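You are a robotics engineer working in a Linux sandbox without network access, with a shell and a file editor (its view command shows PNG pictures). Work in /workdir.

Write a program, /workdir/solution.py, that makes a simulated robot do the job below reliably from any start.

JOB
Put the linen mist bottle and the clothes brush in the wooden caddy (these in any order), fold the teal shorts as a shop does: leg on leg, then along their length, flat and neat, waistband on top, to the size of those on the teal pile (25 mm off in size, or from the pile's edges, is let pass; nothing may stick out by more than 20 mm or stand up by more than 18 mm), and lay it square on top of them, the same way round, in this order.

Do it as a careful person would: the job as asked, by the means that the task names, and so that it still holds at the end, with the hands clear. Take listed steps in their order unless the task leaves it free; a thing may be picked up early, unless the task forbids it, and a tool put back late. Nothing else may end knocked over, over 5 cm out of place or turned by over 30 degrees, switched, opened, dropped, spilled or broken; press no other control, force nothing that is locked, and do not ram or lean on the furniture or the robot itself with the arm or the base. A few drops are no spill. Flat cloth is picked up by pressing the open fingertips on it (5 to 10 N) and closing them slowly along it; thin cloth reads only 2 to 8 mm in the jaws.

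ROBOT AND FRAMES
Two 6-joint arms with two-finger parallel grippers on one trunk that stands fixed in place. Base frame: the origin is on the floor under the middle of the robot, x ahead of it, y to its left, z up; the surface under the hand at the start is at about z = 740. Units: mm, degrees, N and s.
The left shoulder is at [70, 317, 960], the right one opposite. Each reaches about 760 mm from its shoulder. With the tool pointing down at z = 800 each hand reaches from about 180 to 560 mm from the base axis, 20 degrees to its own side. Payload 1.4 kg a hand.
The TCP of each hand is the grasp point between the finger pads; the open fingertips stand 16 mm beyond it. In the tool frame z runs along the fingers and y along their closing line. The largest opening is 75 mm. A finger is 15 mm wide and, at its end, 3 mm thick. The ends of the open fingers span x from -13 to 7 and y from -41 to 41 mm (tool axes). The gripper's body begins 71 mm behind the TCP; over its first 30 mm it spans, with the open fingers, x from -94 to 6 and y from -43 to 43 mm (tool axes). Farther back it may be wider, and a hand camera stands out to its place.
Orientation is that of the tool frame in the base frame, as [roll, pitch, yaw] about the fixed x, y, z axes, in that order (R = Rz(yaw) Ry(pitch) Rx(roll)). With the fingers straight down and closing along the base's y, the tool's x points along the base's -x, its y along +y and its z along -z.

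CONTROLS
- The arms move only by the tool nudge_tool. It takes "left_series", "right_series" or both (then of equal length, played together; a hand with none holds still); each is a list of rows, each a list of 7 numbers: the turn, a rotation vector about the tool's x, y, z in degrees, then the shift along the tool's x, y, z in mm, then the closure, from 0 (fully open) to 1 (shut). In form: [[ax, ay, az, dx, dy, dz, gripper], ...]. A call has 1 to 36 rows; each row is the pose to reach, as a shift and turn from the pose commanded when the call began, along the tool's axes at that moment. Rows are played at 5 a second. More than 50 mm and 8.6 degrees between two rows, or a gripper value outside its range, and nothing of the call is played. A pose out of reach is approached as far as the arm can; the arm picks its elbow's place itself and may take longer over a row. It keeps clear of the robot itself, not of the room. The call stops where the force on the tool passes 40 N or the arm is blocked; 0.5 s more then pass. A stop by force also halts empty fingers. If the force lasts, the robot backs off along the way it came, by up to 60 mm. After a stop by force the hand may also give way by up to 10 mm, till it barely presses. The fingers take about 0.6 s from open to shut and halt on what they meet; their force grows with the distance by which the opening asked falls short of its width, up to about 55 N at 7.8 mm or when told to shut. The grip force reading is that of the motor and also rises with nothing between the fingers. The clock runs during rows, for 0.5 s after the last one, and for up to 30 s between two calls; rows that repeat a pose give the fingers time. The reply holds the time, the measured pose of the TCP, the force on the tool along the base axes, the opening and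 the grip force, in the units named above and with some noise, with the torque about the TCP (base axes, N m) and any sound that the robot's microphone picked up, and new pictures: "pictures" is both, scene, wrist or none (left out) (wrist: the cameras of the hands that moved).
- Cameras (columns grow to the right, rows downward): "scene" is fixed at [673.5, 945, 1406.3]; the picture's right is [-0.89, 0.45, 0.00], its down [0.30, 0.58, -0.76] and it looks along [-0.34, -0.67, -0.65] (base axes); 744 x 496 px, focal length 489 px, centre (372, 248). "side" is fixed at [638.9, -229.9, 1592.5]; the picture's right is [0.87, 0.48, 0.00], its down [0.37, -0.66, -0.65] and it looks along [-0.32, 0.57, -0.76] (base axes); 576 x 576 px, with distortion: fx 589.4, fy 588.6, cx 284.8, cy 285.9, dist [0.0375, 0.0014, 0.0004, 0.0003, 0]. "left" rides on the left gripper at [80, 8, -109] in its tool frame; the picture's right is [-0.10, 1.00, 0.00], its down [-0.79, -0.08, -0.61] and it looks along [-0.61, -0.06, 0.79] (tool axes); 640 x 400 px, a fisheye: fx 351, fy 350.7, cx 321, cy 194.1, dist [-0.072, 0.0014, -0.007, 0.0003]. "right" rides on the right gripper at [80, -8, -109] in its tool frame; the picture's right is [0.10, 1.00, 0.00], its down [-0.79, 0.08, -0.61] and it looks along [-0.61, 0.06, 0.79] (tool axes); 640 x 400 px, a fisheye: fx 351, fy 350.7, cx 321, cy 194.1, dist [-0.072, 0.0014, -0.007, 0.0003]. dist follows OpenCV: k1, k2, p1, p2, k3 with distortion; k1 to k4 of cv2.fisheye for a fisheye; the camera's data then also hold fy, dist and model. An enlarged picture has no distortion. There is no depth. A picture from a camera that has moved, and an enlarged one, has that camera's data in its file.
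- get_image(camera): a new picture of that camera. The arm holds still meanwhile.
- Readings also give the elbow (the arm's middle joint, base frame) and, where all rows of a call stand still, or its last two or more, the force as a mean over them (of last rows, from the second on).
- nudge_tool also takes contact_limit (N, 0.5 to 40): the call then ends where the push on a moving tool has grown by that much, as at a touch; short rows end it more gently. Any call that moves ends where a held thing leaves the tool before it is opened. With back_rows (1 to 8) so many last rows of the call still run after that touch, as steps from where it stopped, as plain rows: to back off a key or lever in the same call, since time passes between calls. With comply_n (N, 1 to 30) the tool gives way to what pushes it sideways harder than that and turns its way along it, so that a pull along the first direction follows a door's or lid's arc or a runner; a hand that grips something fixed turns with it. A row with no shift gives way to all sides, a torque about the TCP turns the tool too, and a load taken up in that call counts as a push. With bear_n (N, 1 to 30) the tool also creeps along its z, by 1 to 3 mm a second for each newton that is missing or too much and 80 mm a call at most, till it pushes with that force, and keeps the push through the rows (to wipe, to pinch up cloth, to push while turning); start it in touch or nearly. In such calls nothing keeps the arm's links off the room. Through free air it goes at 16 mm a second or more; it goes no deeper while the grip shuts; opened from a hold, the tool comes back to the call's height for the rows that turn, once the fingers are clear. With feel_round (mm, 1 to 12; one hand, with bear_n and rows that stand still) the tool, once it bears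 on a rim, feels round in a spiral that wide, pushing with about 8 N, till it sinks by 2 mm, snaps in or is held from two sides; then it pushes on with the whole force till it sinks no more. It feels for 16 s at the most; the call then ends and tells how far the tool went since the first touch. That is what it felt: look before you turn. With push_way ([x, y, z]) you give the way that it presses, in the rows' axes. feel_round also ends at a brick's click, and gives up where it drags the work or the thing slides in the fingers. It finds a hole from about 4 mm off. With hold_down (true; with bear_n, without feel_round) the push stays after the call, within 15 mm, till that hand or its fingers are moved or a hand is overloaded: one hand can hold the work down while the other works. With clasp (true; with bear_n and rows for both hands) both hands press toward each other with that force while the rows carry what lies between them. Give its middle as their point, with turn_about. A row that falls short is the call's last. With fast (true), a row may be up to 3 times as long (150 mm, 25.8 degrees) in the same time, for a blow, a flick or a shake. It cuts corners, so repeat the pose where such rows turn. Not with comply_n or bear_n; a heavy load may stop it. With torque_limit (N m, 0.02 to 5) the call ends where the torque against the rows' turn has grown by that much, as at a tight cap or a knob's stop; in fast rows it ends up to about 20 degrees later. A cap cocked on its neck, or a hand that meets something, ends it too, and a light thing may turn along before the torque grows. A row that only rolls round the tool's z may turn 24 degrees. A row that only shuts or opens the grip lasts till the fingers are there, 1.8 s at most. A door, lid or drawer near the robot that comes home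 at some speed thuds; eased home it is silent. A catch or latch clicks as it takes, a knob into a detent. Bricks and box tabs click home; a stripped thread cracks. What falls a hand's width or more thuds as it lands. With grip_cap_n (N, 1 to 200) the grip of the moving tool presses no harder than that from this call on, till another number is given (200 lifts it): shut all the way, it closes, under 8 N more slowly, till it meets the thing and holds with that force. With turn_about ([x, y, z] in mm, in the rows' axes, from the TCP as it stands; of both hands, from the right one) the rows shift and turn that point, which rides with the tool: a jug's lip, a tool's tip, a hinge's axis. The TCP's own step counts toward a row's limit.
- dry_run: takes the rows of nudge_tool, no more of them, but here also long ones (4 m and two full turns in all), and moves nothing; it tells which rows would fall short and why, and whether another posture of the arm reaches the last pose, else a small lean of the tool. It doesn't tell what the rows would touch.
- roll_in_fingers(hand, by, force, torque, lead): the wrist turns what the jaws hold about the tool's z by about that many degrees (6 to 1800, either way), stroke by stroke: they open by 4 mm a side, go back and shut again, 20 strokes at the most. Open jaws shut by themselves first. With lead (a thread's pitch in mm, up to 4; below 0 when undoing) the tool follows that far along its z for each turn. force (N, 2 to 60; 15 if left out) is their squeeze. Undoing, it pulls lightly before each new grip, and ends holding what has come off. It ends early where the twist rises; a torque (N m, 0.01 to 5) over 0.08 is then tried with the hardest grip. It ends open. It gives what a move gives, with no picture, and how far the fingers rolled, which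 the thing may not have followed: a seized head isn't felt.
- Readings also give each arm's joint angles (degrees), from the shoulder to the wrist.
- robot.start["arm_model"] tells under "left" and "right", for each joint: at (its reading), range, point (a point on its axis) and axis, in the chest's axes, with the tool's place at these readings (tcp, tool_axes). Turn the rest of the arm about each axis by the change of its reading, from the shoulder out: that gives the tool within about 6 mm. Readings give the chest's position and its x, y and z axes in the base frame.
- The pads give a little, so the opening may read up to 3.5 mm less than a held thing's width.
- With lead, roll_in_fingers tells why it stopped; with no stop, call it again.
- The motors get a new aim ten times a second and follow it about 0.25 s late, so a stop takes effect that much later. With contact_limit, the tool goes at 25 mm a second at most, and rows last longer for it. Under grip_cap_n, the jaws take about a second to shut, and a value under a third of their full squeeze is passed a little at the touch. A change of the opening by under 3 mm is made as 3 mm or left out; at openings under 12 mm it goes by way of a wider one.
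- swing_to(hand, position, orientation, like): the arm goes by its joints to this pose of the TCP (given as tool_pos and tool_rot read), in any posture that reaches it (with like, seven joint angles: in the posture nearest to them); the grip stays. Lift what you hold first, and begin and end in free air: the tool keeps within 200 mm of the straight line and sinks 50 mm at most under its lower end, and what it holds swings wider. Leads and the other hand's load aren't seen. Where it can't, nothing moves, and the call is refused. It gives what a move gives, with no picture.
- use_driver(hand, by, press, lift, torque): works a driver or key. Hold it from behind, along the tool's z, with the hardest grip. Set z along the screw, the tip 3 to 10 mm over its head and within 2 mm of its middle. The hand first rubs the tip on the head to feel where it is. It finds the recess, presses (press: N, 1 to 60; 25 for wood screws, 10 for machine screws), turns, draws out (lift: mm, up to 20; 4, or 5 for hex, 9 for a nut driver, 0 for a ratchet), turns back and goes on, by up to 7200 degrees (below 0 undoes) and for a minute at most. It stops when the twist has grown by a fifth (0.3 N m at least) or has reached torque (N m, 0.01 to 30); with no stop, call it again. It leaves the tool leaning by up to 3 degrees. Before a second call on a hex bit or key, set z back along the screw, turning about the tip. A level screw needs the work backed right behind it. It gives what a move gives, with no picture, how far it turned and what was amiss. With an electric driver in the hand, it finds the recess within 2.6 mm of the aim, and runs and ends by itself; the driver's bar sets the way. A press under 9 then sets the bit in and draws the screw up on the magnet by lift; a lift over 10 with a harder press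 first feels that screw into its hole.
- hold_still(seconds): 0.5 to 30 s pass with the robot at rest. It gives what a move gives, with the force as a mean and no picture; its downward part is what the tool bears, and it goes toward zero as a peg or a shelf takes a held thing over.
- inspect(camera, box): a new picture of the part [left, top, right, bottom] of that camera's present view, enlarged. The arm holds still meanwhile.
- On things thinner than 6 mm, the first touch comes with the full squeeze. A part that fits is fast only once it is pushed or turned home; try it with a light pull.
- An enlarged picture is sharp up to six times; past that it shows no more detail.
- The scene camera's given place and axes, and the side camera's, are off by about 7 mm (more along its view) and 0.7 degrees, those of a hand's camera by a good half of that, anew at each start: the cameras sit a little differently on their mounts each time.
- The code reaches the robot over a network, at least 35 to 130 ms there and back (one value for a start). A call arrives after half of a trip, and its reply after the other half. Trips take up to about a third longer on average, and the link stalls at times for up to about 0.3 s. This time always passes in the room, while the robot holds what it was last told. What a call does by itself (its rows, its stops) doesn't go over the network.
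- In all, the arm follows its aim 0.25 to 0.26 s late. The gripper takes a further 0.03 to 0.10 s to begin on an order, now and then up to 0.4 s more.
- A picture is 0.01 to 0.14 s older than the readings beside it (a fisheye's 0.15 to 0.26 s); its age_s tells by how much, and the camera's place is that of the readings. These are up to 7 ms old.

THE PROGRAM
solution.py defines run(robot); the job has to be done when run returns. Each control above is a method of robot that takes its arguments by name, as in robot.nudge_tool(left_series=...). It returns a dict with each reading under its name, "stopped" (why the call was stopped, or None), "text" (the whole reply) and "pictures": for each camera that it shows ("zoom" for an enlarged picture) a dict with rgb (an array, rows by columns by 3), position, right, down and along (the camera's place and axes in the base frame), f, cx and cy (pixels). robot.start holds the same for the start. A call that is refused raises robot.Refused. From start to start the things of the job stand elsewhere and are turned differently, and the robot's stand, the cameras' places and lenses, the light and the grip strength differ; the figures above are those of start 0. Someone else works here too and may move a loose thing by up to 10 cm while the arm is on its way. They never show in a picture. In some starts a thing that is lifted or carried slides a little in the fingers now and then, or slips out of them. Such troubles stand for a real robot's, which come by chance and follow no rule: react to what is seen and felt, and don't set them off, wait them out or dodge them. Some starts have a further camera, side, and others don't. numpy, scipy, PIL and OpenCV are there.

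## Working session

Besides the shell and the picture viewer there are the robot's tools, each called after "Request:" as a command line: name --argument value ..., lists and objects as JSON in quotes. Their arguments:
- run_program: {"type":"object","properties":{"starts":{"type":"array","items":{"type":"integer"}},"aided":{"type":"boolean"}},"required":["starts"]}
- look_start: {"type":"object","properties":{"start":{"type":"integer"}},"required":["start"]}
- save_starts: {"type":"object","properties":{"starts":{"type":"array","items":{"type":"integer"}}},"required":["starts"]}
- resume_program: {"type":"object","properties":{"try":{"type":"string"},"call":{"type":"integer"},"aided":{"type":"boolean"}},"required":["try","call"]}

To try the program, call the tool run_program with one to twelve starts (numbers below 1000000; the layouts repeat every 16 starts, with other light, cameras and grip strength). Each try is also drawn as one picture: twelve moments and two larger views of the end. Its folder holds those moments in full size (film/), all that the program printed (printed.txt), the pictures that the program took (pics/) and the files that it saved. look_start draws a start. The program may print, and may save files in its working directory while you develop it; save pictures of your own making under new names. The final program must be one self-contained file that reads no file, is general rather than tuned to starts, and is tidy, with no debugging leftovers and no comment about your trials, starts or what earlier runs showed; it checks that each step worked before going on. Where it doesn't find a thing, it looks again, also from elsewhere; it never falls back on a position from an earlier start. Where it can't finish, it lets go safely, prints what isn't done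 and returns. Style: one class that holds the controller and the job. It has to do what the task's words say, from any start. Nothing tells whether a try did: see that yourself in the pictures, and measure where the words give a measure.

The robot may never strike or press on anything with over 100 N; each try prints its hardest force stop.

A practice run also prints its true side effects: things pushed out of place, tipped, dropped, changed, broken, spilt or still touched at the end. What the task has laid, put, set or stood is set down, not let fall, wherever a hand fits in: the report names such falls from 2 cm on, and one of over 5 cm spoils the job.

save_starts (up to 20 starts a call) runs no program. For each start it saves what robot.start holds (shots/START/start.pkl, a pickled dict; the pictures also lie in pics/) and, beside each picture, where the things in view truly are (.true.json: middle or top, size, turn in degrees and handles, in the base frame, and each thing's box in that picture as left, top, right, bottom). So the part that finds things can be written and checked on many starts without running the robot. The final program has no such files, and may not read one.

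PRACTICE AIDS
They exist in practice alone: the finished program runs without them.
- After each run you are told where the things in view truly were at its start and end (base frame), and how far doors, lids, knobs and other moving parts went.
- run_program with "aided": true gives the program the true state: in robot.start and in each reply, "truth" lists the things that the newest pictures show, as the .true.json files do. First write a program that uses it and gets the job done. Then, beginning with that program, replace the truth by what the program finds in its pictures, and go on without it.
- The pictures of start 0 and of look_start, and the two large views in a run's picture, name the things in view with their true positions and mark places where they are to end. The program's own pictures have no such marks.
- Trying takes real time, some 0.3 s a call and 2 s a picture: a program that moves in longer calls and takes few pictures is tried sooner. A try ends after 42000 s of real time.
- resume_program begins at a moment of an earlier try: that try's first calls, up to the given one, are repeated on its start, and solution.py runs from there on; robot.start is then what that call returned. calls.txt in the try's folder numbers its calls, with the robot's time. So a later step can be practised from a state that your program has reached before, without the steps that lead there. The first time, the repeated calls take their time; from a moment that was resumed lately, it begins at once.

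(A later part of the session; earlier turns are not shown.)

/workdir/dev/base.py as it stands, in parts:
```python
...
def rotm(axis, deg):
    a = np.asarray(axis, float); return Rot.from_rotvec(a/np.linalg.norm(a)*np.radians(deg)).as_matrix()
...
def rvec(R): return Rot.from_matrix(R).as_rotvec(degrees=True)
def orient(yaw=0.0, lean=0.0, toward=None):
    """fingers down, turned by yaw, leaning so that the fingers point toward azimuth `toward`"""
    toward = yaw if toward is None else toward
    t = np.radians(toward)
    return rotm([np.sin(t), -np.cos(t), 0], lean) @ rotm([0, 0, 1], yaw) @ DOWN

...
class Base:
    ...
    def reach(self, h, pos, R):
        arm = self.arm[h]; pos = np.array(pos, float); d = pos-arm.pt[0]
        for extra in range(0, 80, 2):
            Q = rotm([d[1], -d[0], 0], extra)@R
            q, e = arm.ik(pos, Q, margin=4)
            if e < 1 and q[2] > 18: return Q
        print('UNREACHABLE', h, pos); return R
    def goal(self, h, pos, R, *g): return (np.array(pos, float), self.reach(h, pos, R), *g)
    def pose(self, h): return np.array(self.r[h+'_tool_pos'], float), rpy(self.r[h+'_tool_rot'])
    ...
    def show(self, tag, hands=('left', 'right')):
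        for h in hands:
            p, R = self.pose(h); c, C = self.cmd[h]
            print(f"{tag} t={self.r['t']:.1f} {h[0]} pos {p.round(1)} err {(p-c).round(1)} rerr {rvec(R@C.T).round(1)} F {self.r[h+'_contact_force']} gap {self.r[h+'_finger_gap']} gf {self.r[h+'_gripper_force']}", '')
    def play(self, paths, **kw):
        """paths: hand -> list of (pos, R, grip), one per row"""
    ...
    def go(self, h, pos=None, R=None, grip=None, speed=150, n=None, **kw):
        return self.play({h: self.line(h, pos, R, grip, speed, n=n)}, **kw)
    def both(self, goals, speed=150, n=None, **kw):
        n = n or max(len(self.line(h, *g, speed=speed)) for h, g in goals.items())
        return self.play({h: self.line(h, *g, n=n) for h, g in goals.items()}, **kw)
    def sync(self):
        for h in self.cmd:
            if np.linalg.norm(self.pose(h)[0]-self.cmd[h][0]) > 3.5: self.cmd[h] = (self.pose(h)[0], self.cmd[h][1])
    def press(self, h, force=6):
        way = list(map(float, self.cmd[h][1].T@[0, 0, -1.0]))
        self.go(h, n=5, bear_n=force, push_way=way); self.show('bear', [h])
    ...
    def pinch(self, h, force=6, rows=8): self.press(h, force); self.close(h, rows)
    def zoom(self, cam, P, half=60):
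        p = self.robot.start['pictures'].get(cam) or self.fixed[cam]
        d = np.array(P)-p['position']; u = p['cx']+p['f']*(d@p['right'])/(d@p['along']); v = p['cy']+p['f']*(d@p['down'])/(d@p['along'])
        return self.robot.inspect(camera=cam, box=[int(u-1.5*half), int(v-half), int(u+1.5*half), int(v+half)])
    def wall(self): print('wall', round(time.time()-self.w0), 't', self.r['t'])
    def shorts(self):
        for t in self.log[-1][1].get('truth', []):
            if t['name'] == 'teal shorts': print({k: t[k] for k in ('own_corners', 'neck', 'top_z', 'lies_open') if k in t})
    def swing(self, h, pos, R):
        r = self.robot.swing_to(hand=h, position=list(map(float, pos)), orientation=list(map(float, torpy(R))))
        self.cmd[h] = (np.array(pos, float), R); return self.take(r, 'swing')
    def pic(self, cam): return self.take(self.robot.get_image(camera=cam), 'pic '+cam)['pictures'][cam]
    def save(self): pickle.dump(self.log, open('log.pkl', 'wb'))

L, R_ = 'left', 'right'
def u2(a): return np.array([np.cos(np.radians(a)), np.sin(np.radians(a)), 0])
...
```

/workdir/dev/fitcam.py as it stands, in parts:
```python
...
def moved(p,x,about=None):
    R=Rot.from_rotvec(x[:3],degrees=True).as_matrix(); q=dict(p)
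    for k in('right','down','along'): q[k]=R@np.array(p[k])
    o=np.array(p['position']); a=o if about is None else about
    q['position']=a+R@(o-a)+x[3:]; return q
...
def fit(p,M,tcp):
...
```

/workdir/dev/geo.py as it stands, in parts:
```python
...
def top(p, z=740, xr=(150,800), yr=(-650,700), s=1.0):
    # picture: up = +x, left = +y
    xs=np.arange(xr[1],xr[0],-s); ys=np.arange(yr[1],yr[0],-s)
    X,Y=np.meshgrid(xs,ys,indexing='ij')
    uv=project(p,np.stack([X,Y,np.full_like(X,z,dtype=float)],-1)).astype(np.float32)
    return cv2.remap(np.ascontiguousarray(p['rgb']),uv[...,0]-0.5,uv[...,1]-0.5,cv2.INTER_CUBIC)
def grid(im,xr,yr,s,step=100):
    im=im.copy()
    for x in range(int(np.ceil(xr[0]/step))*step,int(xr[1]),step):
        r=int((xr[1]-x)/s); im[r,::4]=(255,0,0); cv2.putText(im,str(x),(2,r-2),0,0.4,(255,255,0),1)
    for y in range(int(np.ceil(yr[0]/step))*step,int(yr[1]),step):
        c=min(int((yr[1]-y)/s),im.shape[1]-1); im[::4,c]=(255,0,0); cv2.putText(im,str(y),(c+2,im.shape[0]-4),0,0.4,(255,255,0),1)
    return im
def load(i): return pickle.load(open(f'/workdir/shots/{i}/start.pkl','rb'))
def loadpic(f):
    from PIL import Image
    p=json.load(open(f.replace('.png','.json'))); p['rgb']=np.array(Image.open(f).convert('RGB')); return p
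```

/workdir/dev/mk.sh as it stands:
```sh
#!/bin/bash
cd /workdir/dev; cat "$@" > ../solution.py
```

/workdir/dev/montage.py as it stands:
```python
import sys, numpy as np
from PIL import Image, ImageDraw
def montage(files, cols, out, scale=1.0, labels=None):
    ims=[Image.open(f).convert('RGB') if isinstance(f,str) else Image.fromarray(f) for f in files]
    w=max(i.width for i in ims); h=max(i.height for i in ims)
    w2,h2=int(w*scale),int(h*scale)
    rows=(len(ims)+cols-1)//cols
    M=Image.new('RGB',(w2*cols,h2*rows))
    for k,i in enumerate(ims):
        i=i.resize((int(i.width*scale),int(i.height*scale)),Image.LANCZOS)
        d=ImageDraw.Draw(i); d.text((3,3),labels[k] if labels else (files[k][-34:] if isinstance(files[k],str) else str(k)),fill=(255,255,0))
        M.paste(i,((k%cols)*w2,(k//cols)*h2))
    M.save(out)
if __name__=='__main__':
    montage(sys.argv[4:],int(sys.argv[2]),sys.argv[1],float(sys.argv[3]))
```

View /workdir/dev/m1.png

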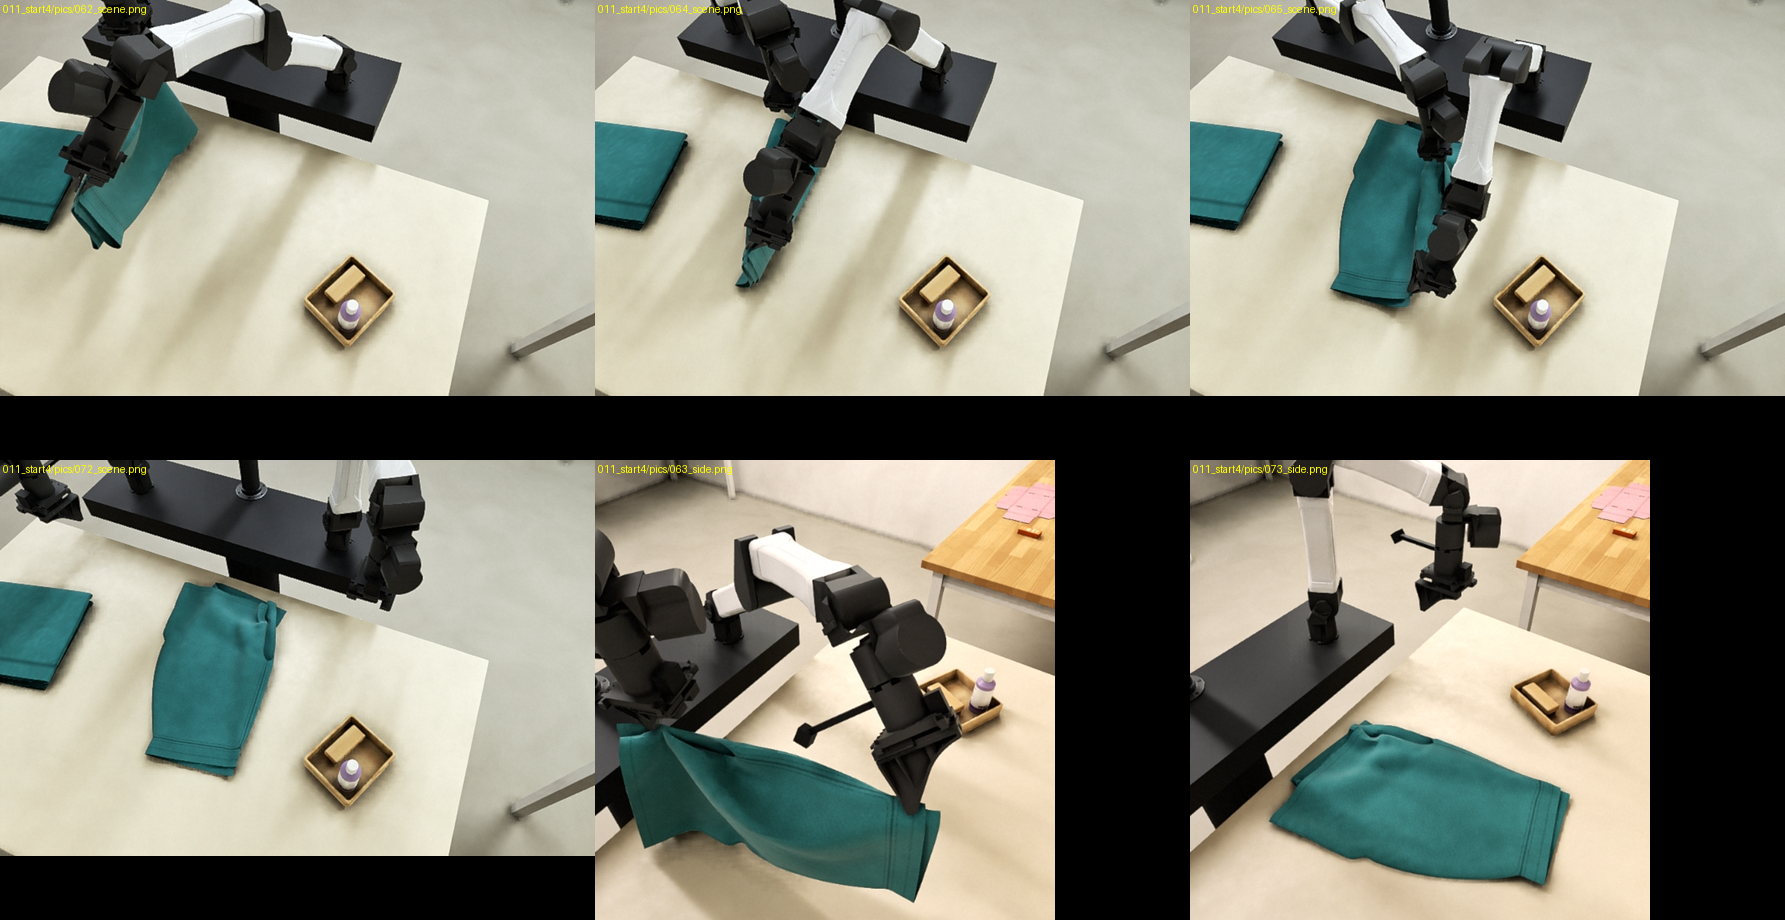

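```bash
cd /workdir/dev
cat > view.py <<'EOF'
import sys, glob, re
from fitcam import *
from montage import montage
M=np.load('/workdir/dev/outline.npy')
def cal(start,cam):
    import os
    f=f'/workdir/dev/cal_{start}_{cam}.npy'
    if not os.path.exists(f):
        p=load(start)['pictures'][cam]; np.save(f,fit(p,M,np.array([450,100,744.]))[0])
    return np.load(f)
def topview(f,z=748,xr=(170,790),yr=(-620,450),s=1.0):
    start=int(re.search(r'start(\d+)',f).group(1)); cam='scene' if 'scene' in f else 'side'
    p=moved(loadpic(f),cal(start,cam),np.array([450,100,744.]))
    return grid(top(p,z,xr,yr,s),xr,yr,s)
if __name__=='__main__':
    a=sys.argv; z,x0,x1,y0,y1,s=map(float,a[1:7])
    montage([topview(f,z,(x0,x1),(y0,y1),s) for f in a[7:]],min(3,len(a)-7),'/workdir/dev/m1.png',1,[f[-24:] for f in a[7:]])
EOF
tail -1 ../runs/011_start4/calls.txt; python3 view.py 748 170 790 -150 370 1 ../runs/011_start4/pics/072_scene.png ../runs/011_start4/pics/073_side.png
```

```text
57 82.0 s get_image
```

View /workdir/dev/m1.png

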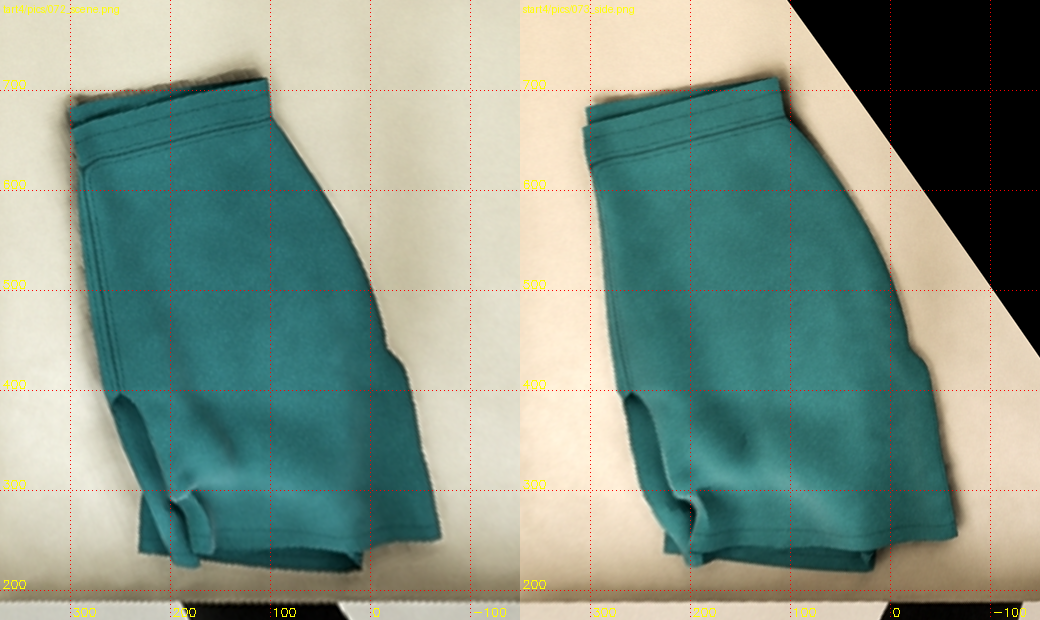

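```bash
cd /workdir/dev; python3 - <<'EOF'
s=open('base.py').read()
a=s.index("    def press("); b=s.index("    def zoom(")
s=s[:a]+'''    def press(self, h, force=8):
        way = list(map(float, self.cmd[h][1].T@[0, 0, -1.0]))
        self.go(h, n=9, bear_n=force, push_way=way); self.show('bear', [h])
    def close(self, h, to=0.84, sweep=0.0, rate=6.0, pics=None):
        """sweep: +1 keeps the finger on the tool's +y side still, -1 the other"""
        c, C = self.cmd[h]; g0 = self.grip[h]; y = C[:, 1]*[1, 1, 0]; x = np.cross(y, [0, 0, 1.0])
        for _ in range(3):
            g1 = 1-self.r[h+'_finger_gap']/75
            n = int(np.ceil((to-g1)*75/rate))
            if to-g1 < 0.05: break
            path = [(c+x*(k % 2)*(not sweep)+sweep*y*37.5*(g-g0), C, g) for k, g in enumerate(np.linspace(g1, to, n+1)[1:])]
            if not self.play({h: path}, pictures=pics)['stopped']: break
        self.show('close', [h])
    def shut(self, h):
        self.go(h, grip=1, n=1); self.show('shut', [h])
    def pinch(self, h, force=8, **kw): self.press(h, force); self.close(h, **kw); self.shut(h)
'''+s[b:]
s=s.replace("""print(f"{tag} t={self.r['t']:.1f} {h[0]} pos {p.round(1)} err {(p-c).round(1)} rerr {rvec(R@C.T).round(1)} F {self.r[h+'_contact_force']} gap {self.r[h+'_finger_gap']} gf {self.r[h+'_gripper_force']}", '')""",
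"""print(f"{tag} {self.r['t']:.1f} {h[0]} {p.round().astype(int)} e{(p-c).round().astype(int)} Fz {self.r[h+'_contact_force'][2]} gap {self.r[h+'_finger_gap']} gf {self.r[h+'_gripper_force']}")""")
open('base.py','w').write(s)
EOF
cat > e9.py <<'EOF'
def run(robot):
    j = Base(robot); j.fixed = {'scene': j.pic('scene'), 'side': j.pic('side')}
    fixL = rotm([1,0,0], 2.5); fixR = rotm([1,0,0], 1.8)@rotm([0,0,1], 4)
    th = 7; d = u2(th); n = u2(th+90)
    a = np.array([407, 266, 0.])-3*n; b = np.array([442, -17, 0.])-5*n
    RL = fixL@orient(th, 10, th-90); RR = fixR@orient(th, 10, th+90)
    j.swing(L, a+[0, 0, 830], RL); j.swing(R_, b+[0, 0, 830], RR)
    j.both({L: (a-8*n+[0, 0, 770], RL, 0.33), R_: (b+8*n+[0, 0, 770], RR, 0.33)}, pictures='wrist')
    j.pinch(L, sweep=-1); j.pinch(R_, sweep=1)
    j.pic(L); j.pic(R_); j.wall()
    a = j.cmd[L][0]*[1, 1, 0]; b = j.cmd[R_][0]*[1, 1, 0]
    def at(z, off=0, lean=10, roll=0):
        o = np.array([0, 0, z])+off*d
        return {L: j.goal(L, a+o, rotm(n, -roll)@orient(th, lean, th-90)), R_: j.goal(R_, b+o, fixR@rotm(n, -roll)@orient(th, lean, th+90))}
    j.both(at(830, 0, 25), pictures='both'); j.show('lift'); j.sync()
    j.both(at(1050, 100, 30), pictures='scene'); j.show('lift'); j.sync(); j.pic('side')
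    j.both(at(950, 100, 30))
    j.both(at(785, -110, 30, 30), pictures='scene'); j.pic('side')
    j.both(at(775, -130, 30, 30)); j.show('lay')
    j.both({h: (*v, 0.7) for h, v in at(775, -130, 30, 30).items()}, n=2)
    j.both({h: (j.cmd[h][0]+s*50*n+[0, 0, 15],) for h, s in ((L, 1), (R_, -1))})
    j.both({h: (j.cmd[h][0]+[0, 0, 80],) for h in (L, R_)})
    j.swing(R_, [300, -300, 950], orient(0)); j.swing(L, [250, 450, 950], orient(0))
    j.pic('scene'); j.pic('side'); j.shorts(); j.wall()
EOF
./mk.sh base.py e9.py
```

```text
(no output)
```

Request:
resume_program --try "011_start4" --call 57 --aided true

```text
start 4: the program ran to its end; ended at 118 s after 27 calls; force stops 0; side effects: none; picture: runs/012_start4/film.png
truly, at the start (base frame, mm): linen mist bottle middle [400.0, 465.0, 799.0], turned -82.0 degrees; wooden caddy top [556.0, 512.0, 746.0], turned -114.0 degrees; clothes brush middle [377.0, 578.0, 754.0], turned 20.0 degrees; teal shorts middle [458.0, 100.0, 743.0], its own corners (two of the hem, then the upper outer ends) [[220.0, 417.0, 746.0], [220.0, -217.0, 746.0], [700.0, -98.0, 747.0], [699.0, 295.0, 751.0]], the middle of its top edge [700.0, 100.0, 742.0], 100% lying open; wooden caddy middle [556.0, 512.0, 757.0], turned -114.0 degrees
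truly, at the end (base frame, mm): linen mist bottle middle [602.0, 523.0, 805.0], turned -84.0 degrees; wooden caddy top [556.0, 512.0, 746.0], turned -114.0 degrees; clothes brush middle [533.0, 494.0, 760.0], turned -25.0 degrees; teal shorts middle [436.0, 173.0, 761.0], its own corners (two of the hem, then the upper outer ends) [[442.0, 210.0, 741.0], [469.0, -27.0, 741.0], [606.0, 94.0, 751.0], [565.0, 193.0, 741.0]], the middle of its top edge [560.0, 277.0, 761.0], 34% lying open; folded teal shorts middle [560.0, -382.0, 764.0], turned -76.0 degrees; folded teal shorts middle [556.0, -387.0, 748.0], turned -78.0 degrees; wooden caddy middle [556.0, 512.0, 757.0], turned -114.0 degrees
bear 88.4 l [408 254 757] e[ 0 -1  3] Fz 10.7 gap 50.2 gf 0.2
close 90.4 l [408 237 756] e[-2  1  2] Fz 6.1 gap 11.0 gf 14.4
shut 96.0 l [408 236 756] e[-3 -1  3] Fz 8.5 gap 4.9 gf 17.0
bear 98.4 r [440 -14 761] e[-1  1  3] Fz 10.5 gap 50.5 gf 0.0
close 100.4 r [436   1 758] e[-2 -4  0] Fz 8.6 gap 10.3 gf 11.4
shut 102.0 r [434   6 759] e[-4  1  2] Fz 8.5 gap 1.9 gf 58.1
wall 241 t 102.0
lift 103.6 l [412 236 826] e[ 1  0 -4] Fz -3.0 gap 4.2 gf 13.1
lift 103.6 r [438   4 823] e[ 0 -1 -7] Fz -0.9 gap 1.9 gf 58.0
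lift 106.2 l [ 508  250 1049] e[-1  2 -1] Fz -7.1 gap 4.2 gf 12.9
lift 106.2 r [ 537   16 1050] e[0 0 0] Fz -4.6 gap 1.9 gf 58.5
SHORT left  row 9 (row 9: the arm would meet the robot's body; short by 14.0 mm and 1.0 degrees)
SHORT left  row 1 (row 1: the arm would meet the robot's body; short by 19.0 mm and 0.0 degrees)
lay 111.4 l [312 223 796] e[0 0 0] Fz -2.7 gap 4.2 gf 12.5
lay 111.4 r [319 -10 781] e[0 0 0] Fz -0.2 gap 1.9 gf 57.4
SHORT left  row 1 (row 1: the arm would meet the robot's body; short by 19.0 mm and 0.0 degrees)
SHORT left  row 1 (row 1: the arm would meet the robot's body; short by 21.0 mm and 0.0 degrees)
SHORT left  row 1 (row 1: the arm would meet the robot's body; short by 19.0 mm and 0.0 degrees)
{'own_corners': [[442.0, 210.0, 741.0], [469.0, -27.0, 741.0], [606.0, 94.0, 751.0], [565.0, 193.0, 741.0]], 'neck': [560.0, 277.0, 761.0], 'top_z': 821.0, 'lies_open': 0.34}
wall 431 t 117.4
```

```bash
cd /workdir/runs; d=$(ls -d * | tail -1); python3 ../dev/montage.py ../dev/m1.png 4 0.65 $(ls $d/pics/*left.png | tail -3) $(ls $d/pics/*scene.png | tail -3|head -1) $(ls $d/pics/*right.png | tail -3) $(ls $d/pics/*scene.png | tail -1) $(ls $d/pics/*side.png | tail -3)
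```

```text
(no output)
```

View /workdir/dev/m1.png

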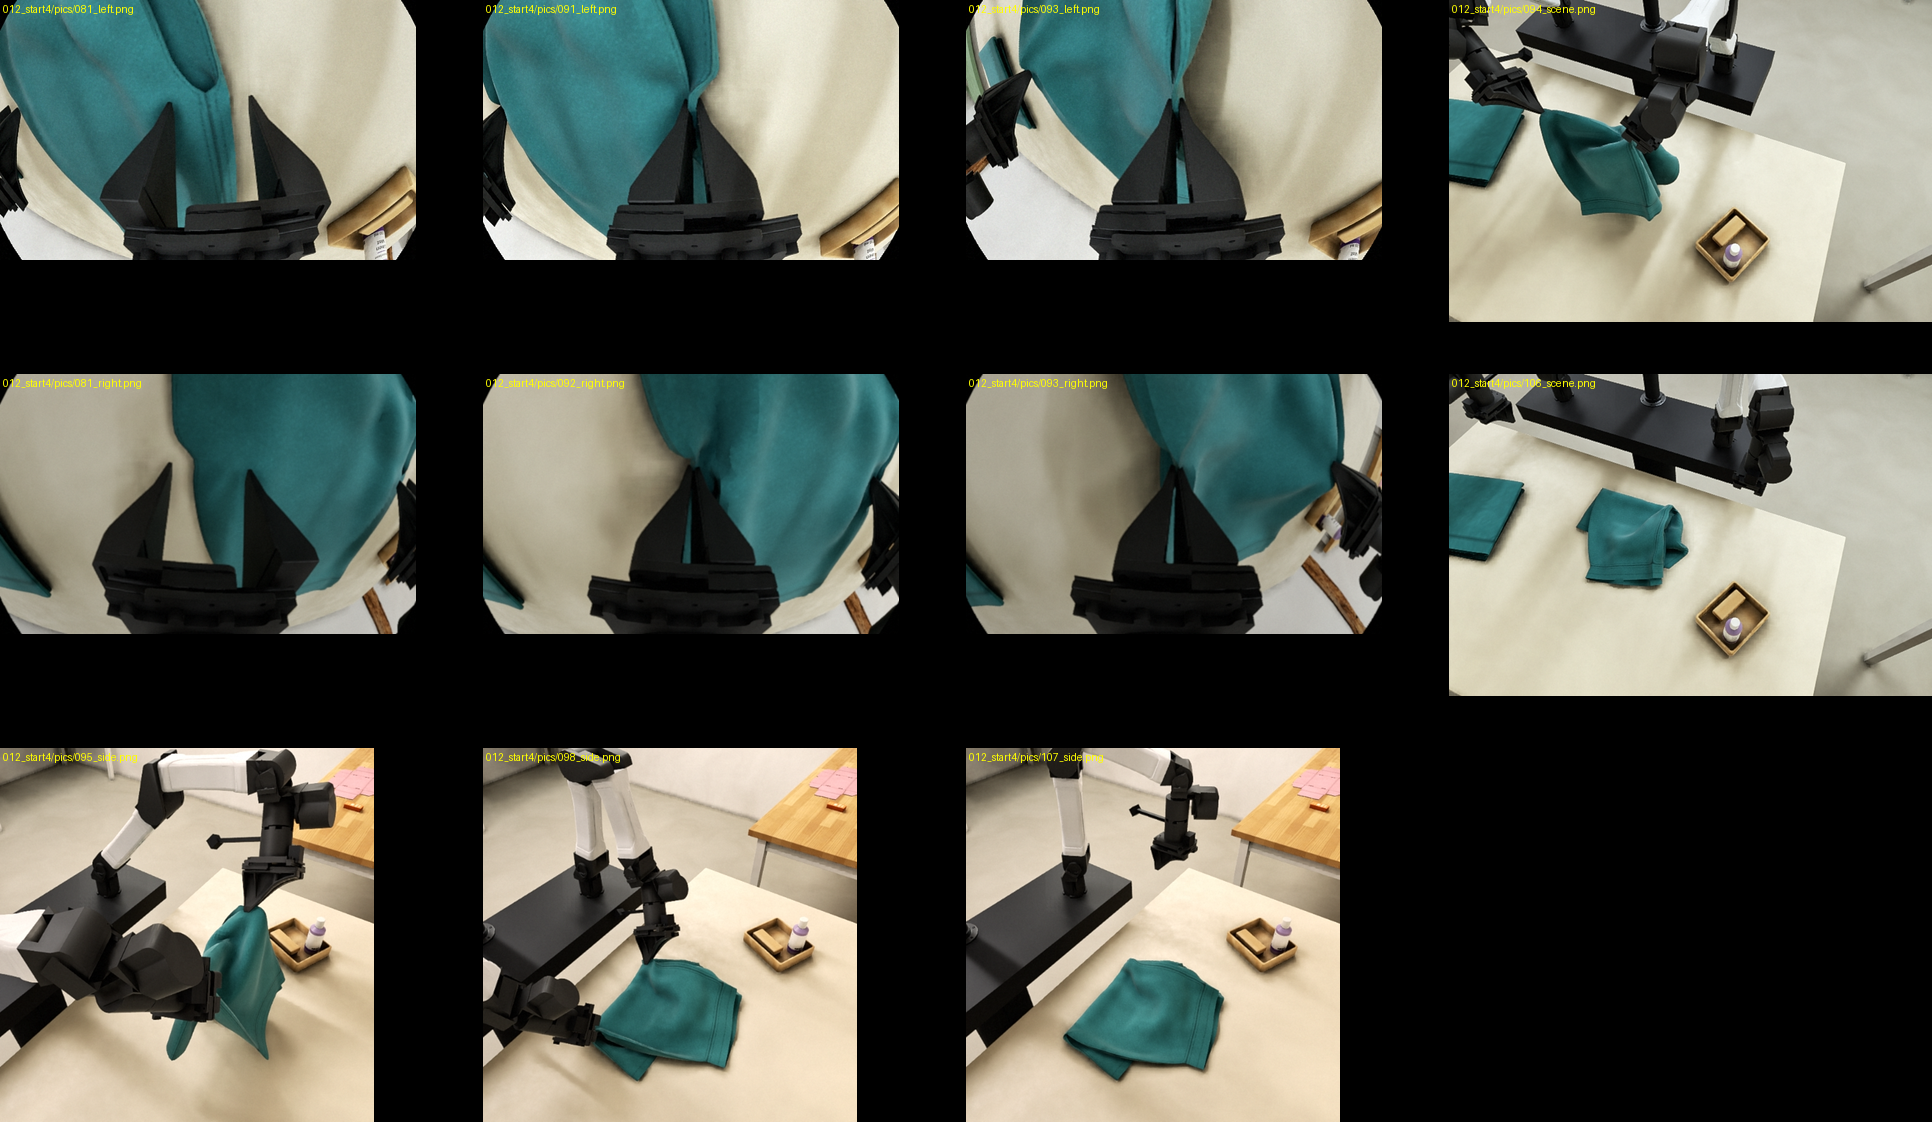

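```bash
cd /workdir/dev
cat > e10.py <<'EOF'
def run(robot):
    j = Base(robot); out = []
    def shot(h, p, R):
        j.swing(h, p, j.reach(h, p, R)); q = j.r[h+'_joint angles']; pic = j.pic(h); out.append((h, q, j.pose(h), pic))
    j.swing(R_, [300, -400, 950], orient(0))
    for p, R in [([330, 300, 950], orient(0)), ([420, 200, 900], orient(0)), ([480, 250, 950], orient(-90, 0)), ([450, 100, 950], orient(-60, 10)), ([350, 100, 900], orient(-30, 0)), ([350, 0, 950], orient(-100, 20, -45)), ([400, 300, 900], orient(80, 0)), ([550, 150, 880], orient(0, 25)), ([500, 0, 900], orient(-90, 30, -30)), ([300, 250, 850], orient(-90, 25)), ([450, 350, 1000], orient(-90, 0))]: shot(L, p, R)
    j.swing(L, [250, 500, 950], orient(0))
    for p, R in [([330, -200, 950], orient(0)), ([420, -50, 900], orient(0)), ([480, -200, 950], orient(90, 0)), ([450, 50, 950], orient(60, 10)), ([330, 80, 900], orient(0, 0)), ([330, 80, 900], orient(90, 0)), ([400, -100, 900], orient(-60, 0)), ([550, -50, 880], orient(0, 25)), ([500, 50, 900], orient(90, 30, 30)), ([300, -150, 850], orient(90, 25)), ([400, -250, 1000], orient(90, 0))]: shot(R_, p, R)
    pickle.dump((out, robot.start['arm_model']), open('cal.pkl', 'wb'))
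EOF
./mk.sh base.py e10.py
```

```text
(no output)
```

Request:
run_program --starts '[4,2,9]' --aided true

```text
start 4: the program ran to its end; ended at 34 s after 46 calls; force stops 0; side effects: none; picture: runs/013_start4/film.png
truly, at the start (base frame, mm): linen mist bottle middle [400.0, 465.0, 799.0], turned -82.0 degrees; wooden caddy top [556.0, 512.0, 746.0], turned -114.0 degrees; clothes brush middle [377.0, 578.0, 754.0], turned 20.0 degrees; teal shorts middle [458.0, 100.0, 743.0], its own corners (two of the hem, then the upper outer ends) [[220.0, 417.0, 746.0], [220.0, -217.0, 746.0], [700.0, -98.0, 747.0], [699.0, 295.0, 751.0]], the middle of its top edge [700.0, 100.0, 742.0], 100% lying open; wooden caddy middle [556.0, 512.0, 757.0], turned -114.0 degrees
truly, at the end (base frame, mm): linen mist bottle middle [400.0, 465.0, 799.0], turned -82.0 degrees; wooden caddy top [556.0, 512.0, 746.0], turned -114.0 degrees; clothes brush middle [377.0, 578.0, 754.0], turned 20.0 degrees; teal shorts middle [458.0, 100.0, 743.0], its own corners (two of the hem, then the upper outer ends) [[220.0, 417.0, 746.0], [220.0, -217.0, 746.0], [700.0, -98.0, 747.0], [699.0, 295.0, 751.0]], the middle of its top edge [700.0, 100.0, 742.0], 100% lying open; folded teal shorts middle [560.0, -382.0, 764.0], turned -76.0 degrees; folded teal shorts middle [556.0, -387.0, 748.0], turned -78.0 degrees; wooden caddy middle [556.0, 512.0, 757.0], turned -114.0 degrees

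start 2: the program ran to its end; ended at 32 s after 46 calls; force stops 0; side effects: none; picture: runs/013_start2/film.png
truly, at the start (base frame, mm): linen mist bottle middle [288.0, 453.0, 799.0], turned -79.0 degrees; wooden caddy top [581.0, 505.0, 746.0], turned -92.0 degrees; clothes brush middle [392.0, 534.0, 754.0], turned 22.0 degrees; teal shorts middle [458.0, 100.0, 743.0], its own corners (two of the hem, then the upper outer ends) [[220.0, 417.0, 746.0], [220.0, -217.0, 746.0], [700.0, -98.0, 747.0], [699.0, 295.0, 751.0]], the middle of its top edge [700.0, 100.0, 742.0], 100% lying open; wooden caddy middle [581.0, 505.0, 757.0], turned -92.0 degrees
truly, at the end (base frame, mm): linen mist bottle middle [288.0, 453.0, 799.0], turned -79.0 degrees; wooden caddy top [581.0, 505.0, 746.0], turned -92.0 degrees; clothes brush middle [392.0, 534.0, 754.0], turned 22.0 degrees; teal shorts middle [458.0, 100.0, 743.0], its own corners (two of the hem, then the upper outer ends) [[220.0, 417.0, 746.0], [220.0, -217.0, 746.0], [700.0, -98.0, 747.0], [699.0, 295.0, 751.0]], the middle of its top edge [700.0, 100.0, 742.0], 100% lying open; folded teal shorts middle [405.0, -412.0, 764.0], turned -84.0 degrees; folded teal shorts middle [399.0, -423.0, 748.0], turned -87.0 degrees; wooden caddy middle [581.0, 505.0, 757.0], turned -92.0 degrees

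start 9: the program ran to its end; ended at 35 s after 46 calls; force stops 0; side effects: none; picture: runs/013_start9/film.png
truly, at the start (base frame, mm): linen mist bottle middle [380.0, 464.0, 799.0], turned -88.0 degrees; wooden caddy top [541.0, 495.0, 746.0], turned -97.0 degrees; clothes brush middle [281.0, 529.0, 754.0], turned -15.0 degrees; teal shorts middle [458.0, 100.0, 743.0], its own corners (two of the hem, then the upper outer ends) [[220.0, 417.0, 746.0], [220.0, -217.0, 746.0], [700.0, -98.0, 747.0], [699.0, 295.0, 751.0]], the middle of its top edge [700.0, 100.0, 742.0], 100% lying open; wooden caddy middle [541.0, 495.0, 757.0], turned -97.0 degrees
truly, at the end (base frame, mm): linen mist bottle middle [380.0, 464.0, 799.0], turned -88.0 degrees; wooden caddy top [541.0, 495.0, 746.0], turned -97.0 degrees; clothes brush middle [281.0, 529.0, 754.0], turned -15.0 degrees; teal shorts middle [458.0, 100.0, 743.0], its own corners (two of the hem, then the upper outer ends) [[220.0, 417.0, 746.0], [220.0, -217.0, 746.0], [700.0, -98.0, 747.0], [699.0, 295.0, 751.0]], the middle of its top edge [700.0, 100.0, 742.0], 100% lying open; folded teal shorts middle [457.0, -409.0, 764.0], turned -78.0 degrees; folded teal shorts middle [455.0, -415.0, 748.0], turned -81.0 degrees; wooden caddy middle [541.0, 495.0, 757.0], turned -97.0 degrees
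```

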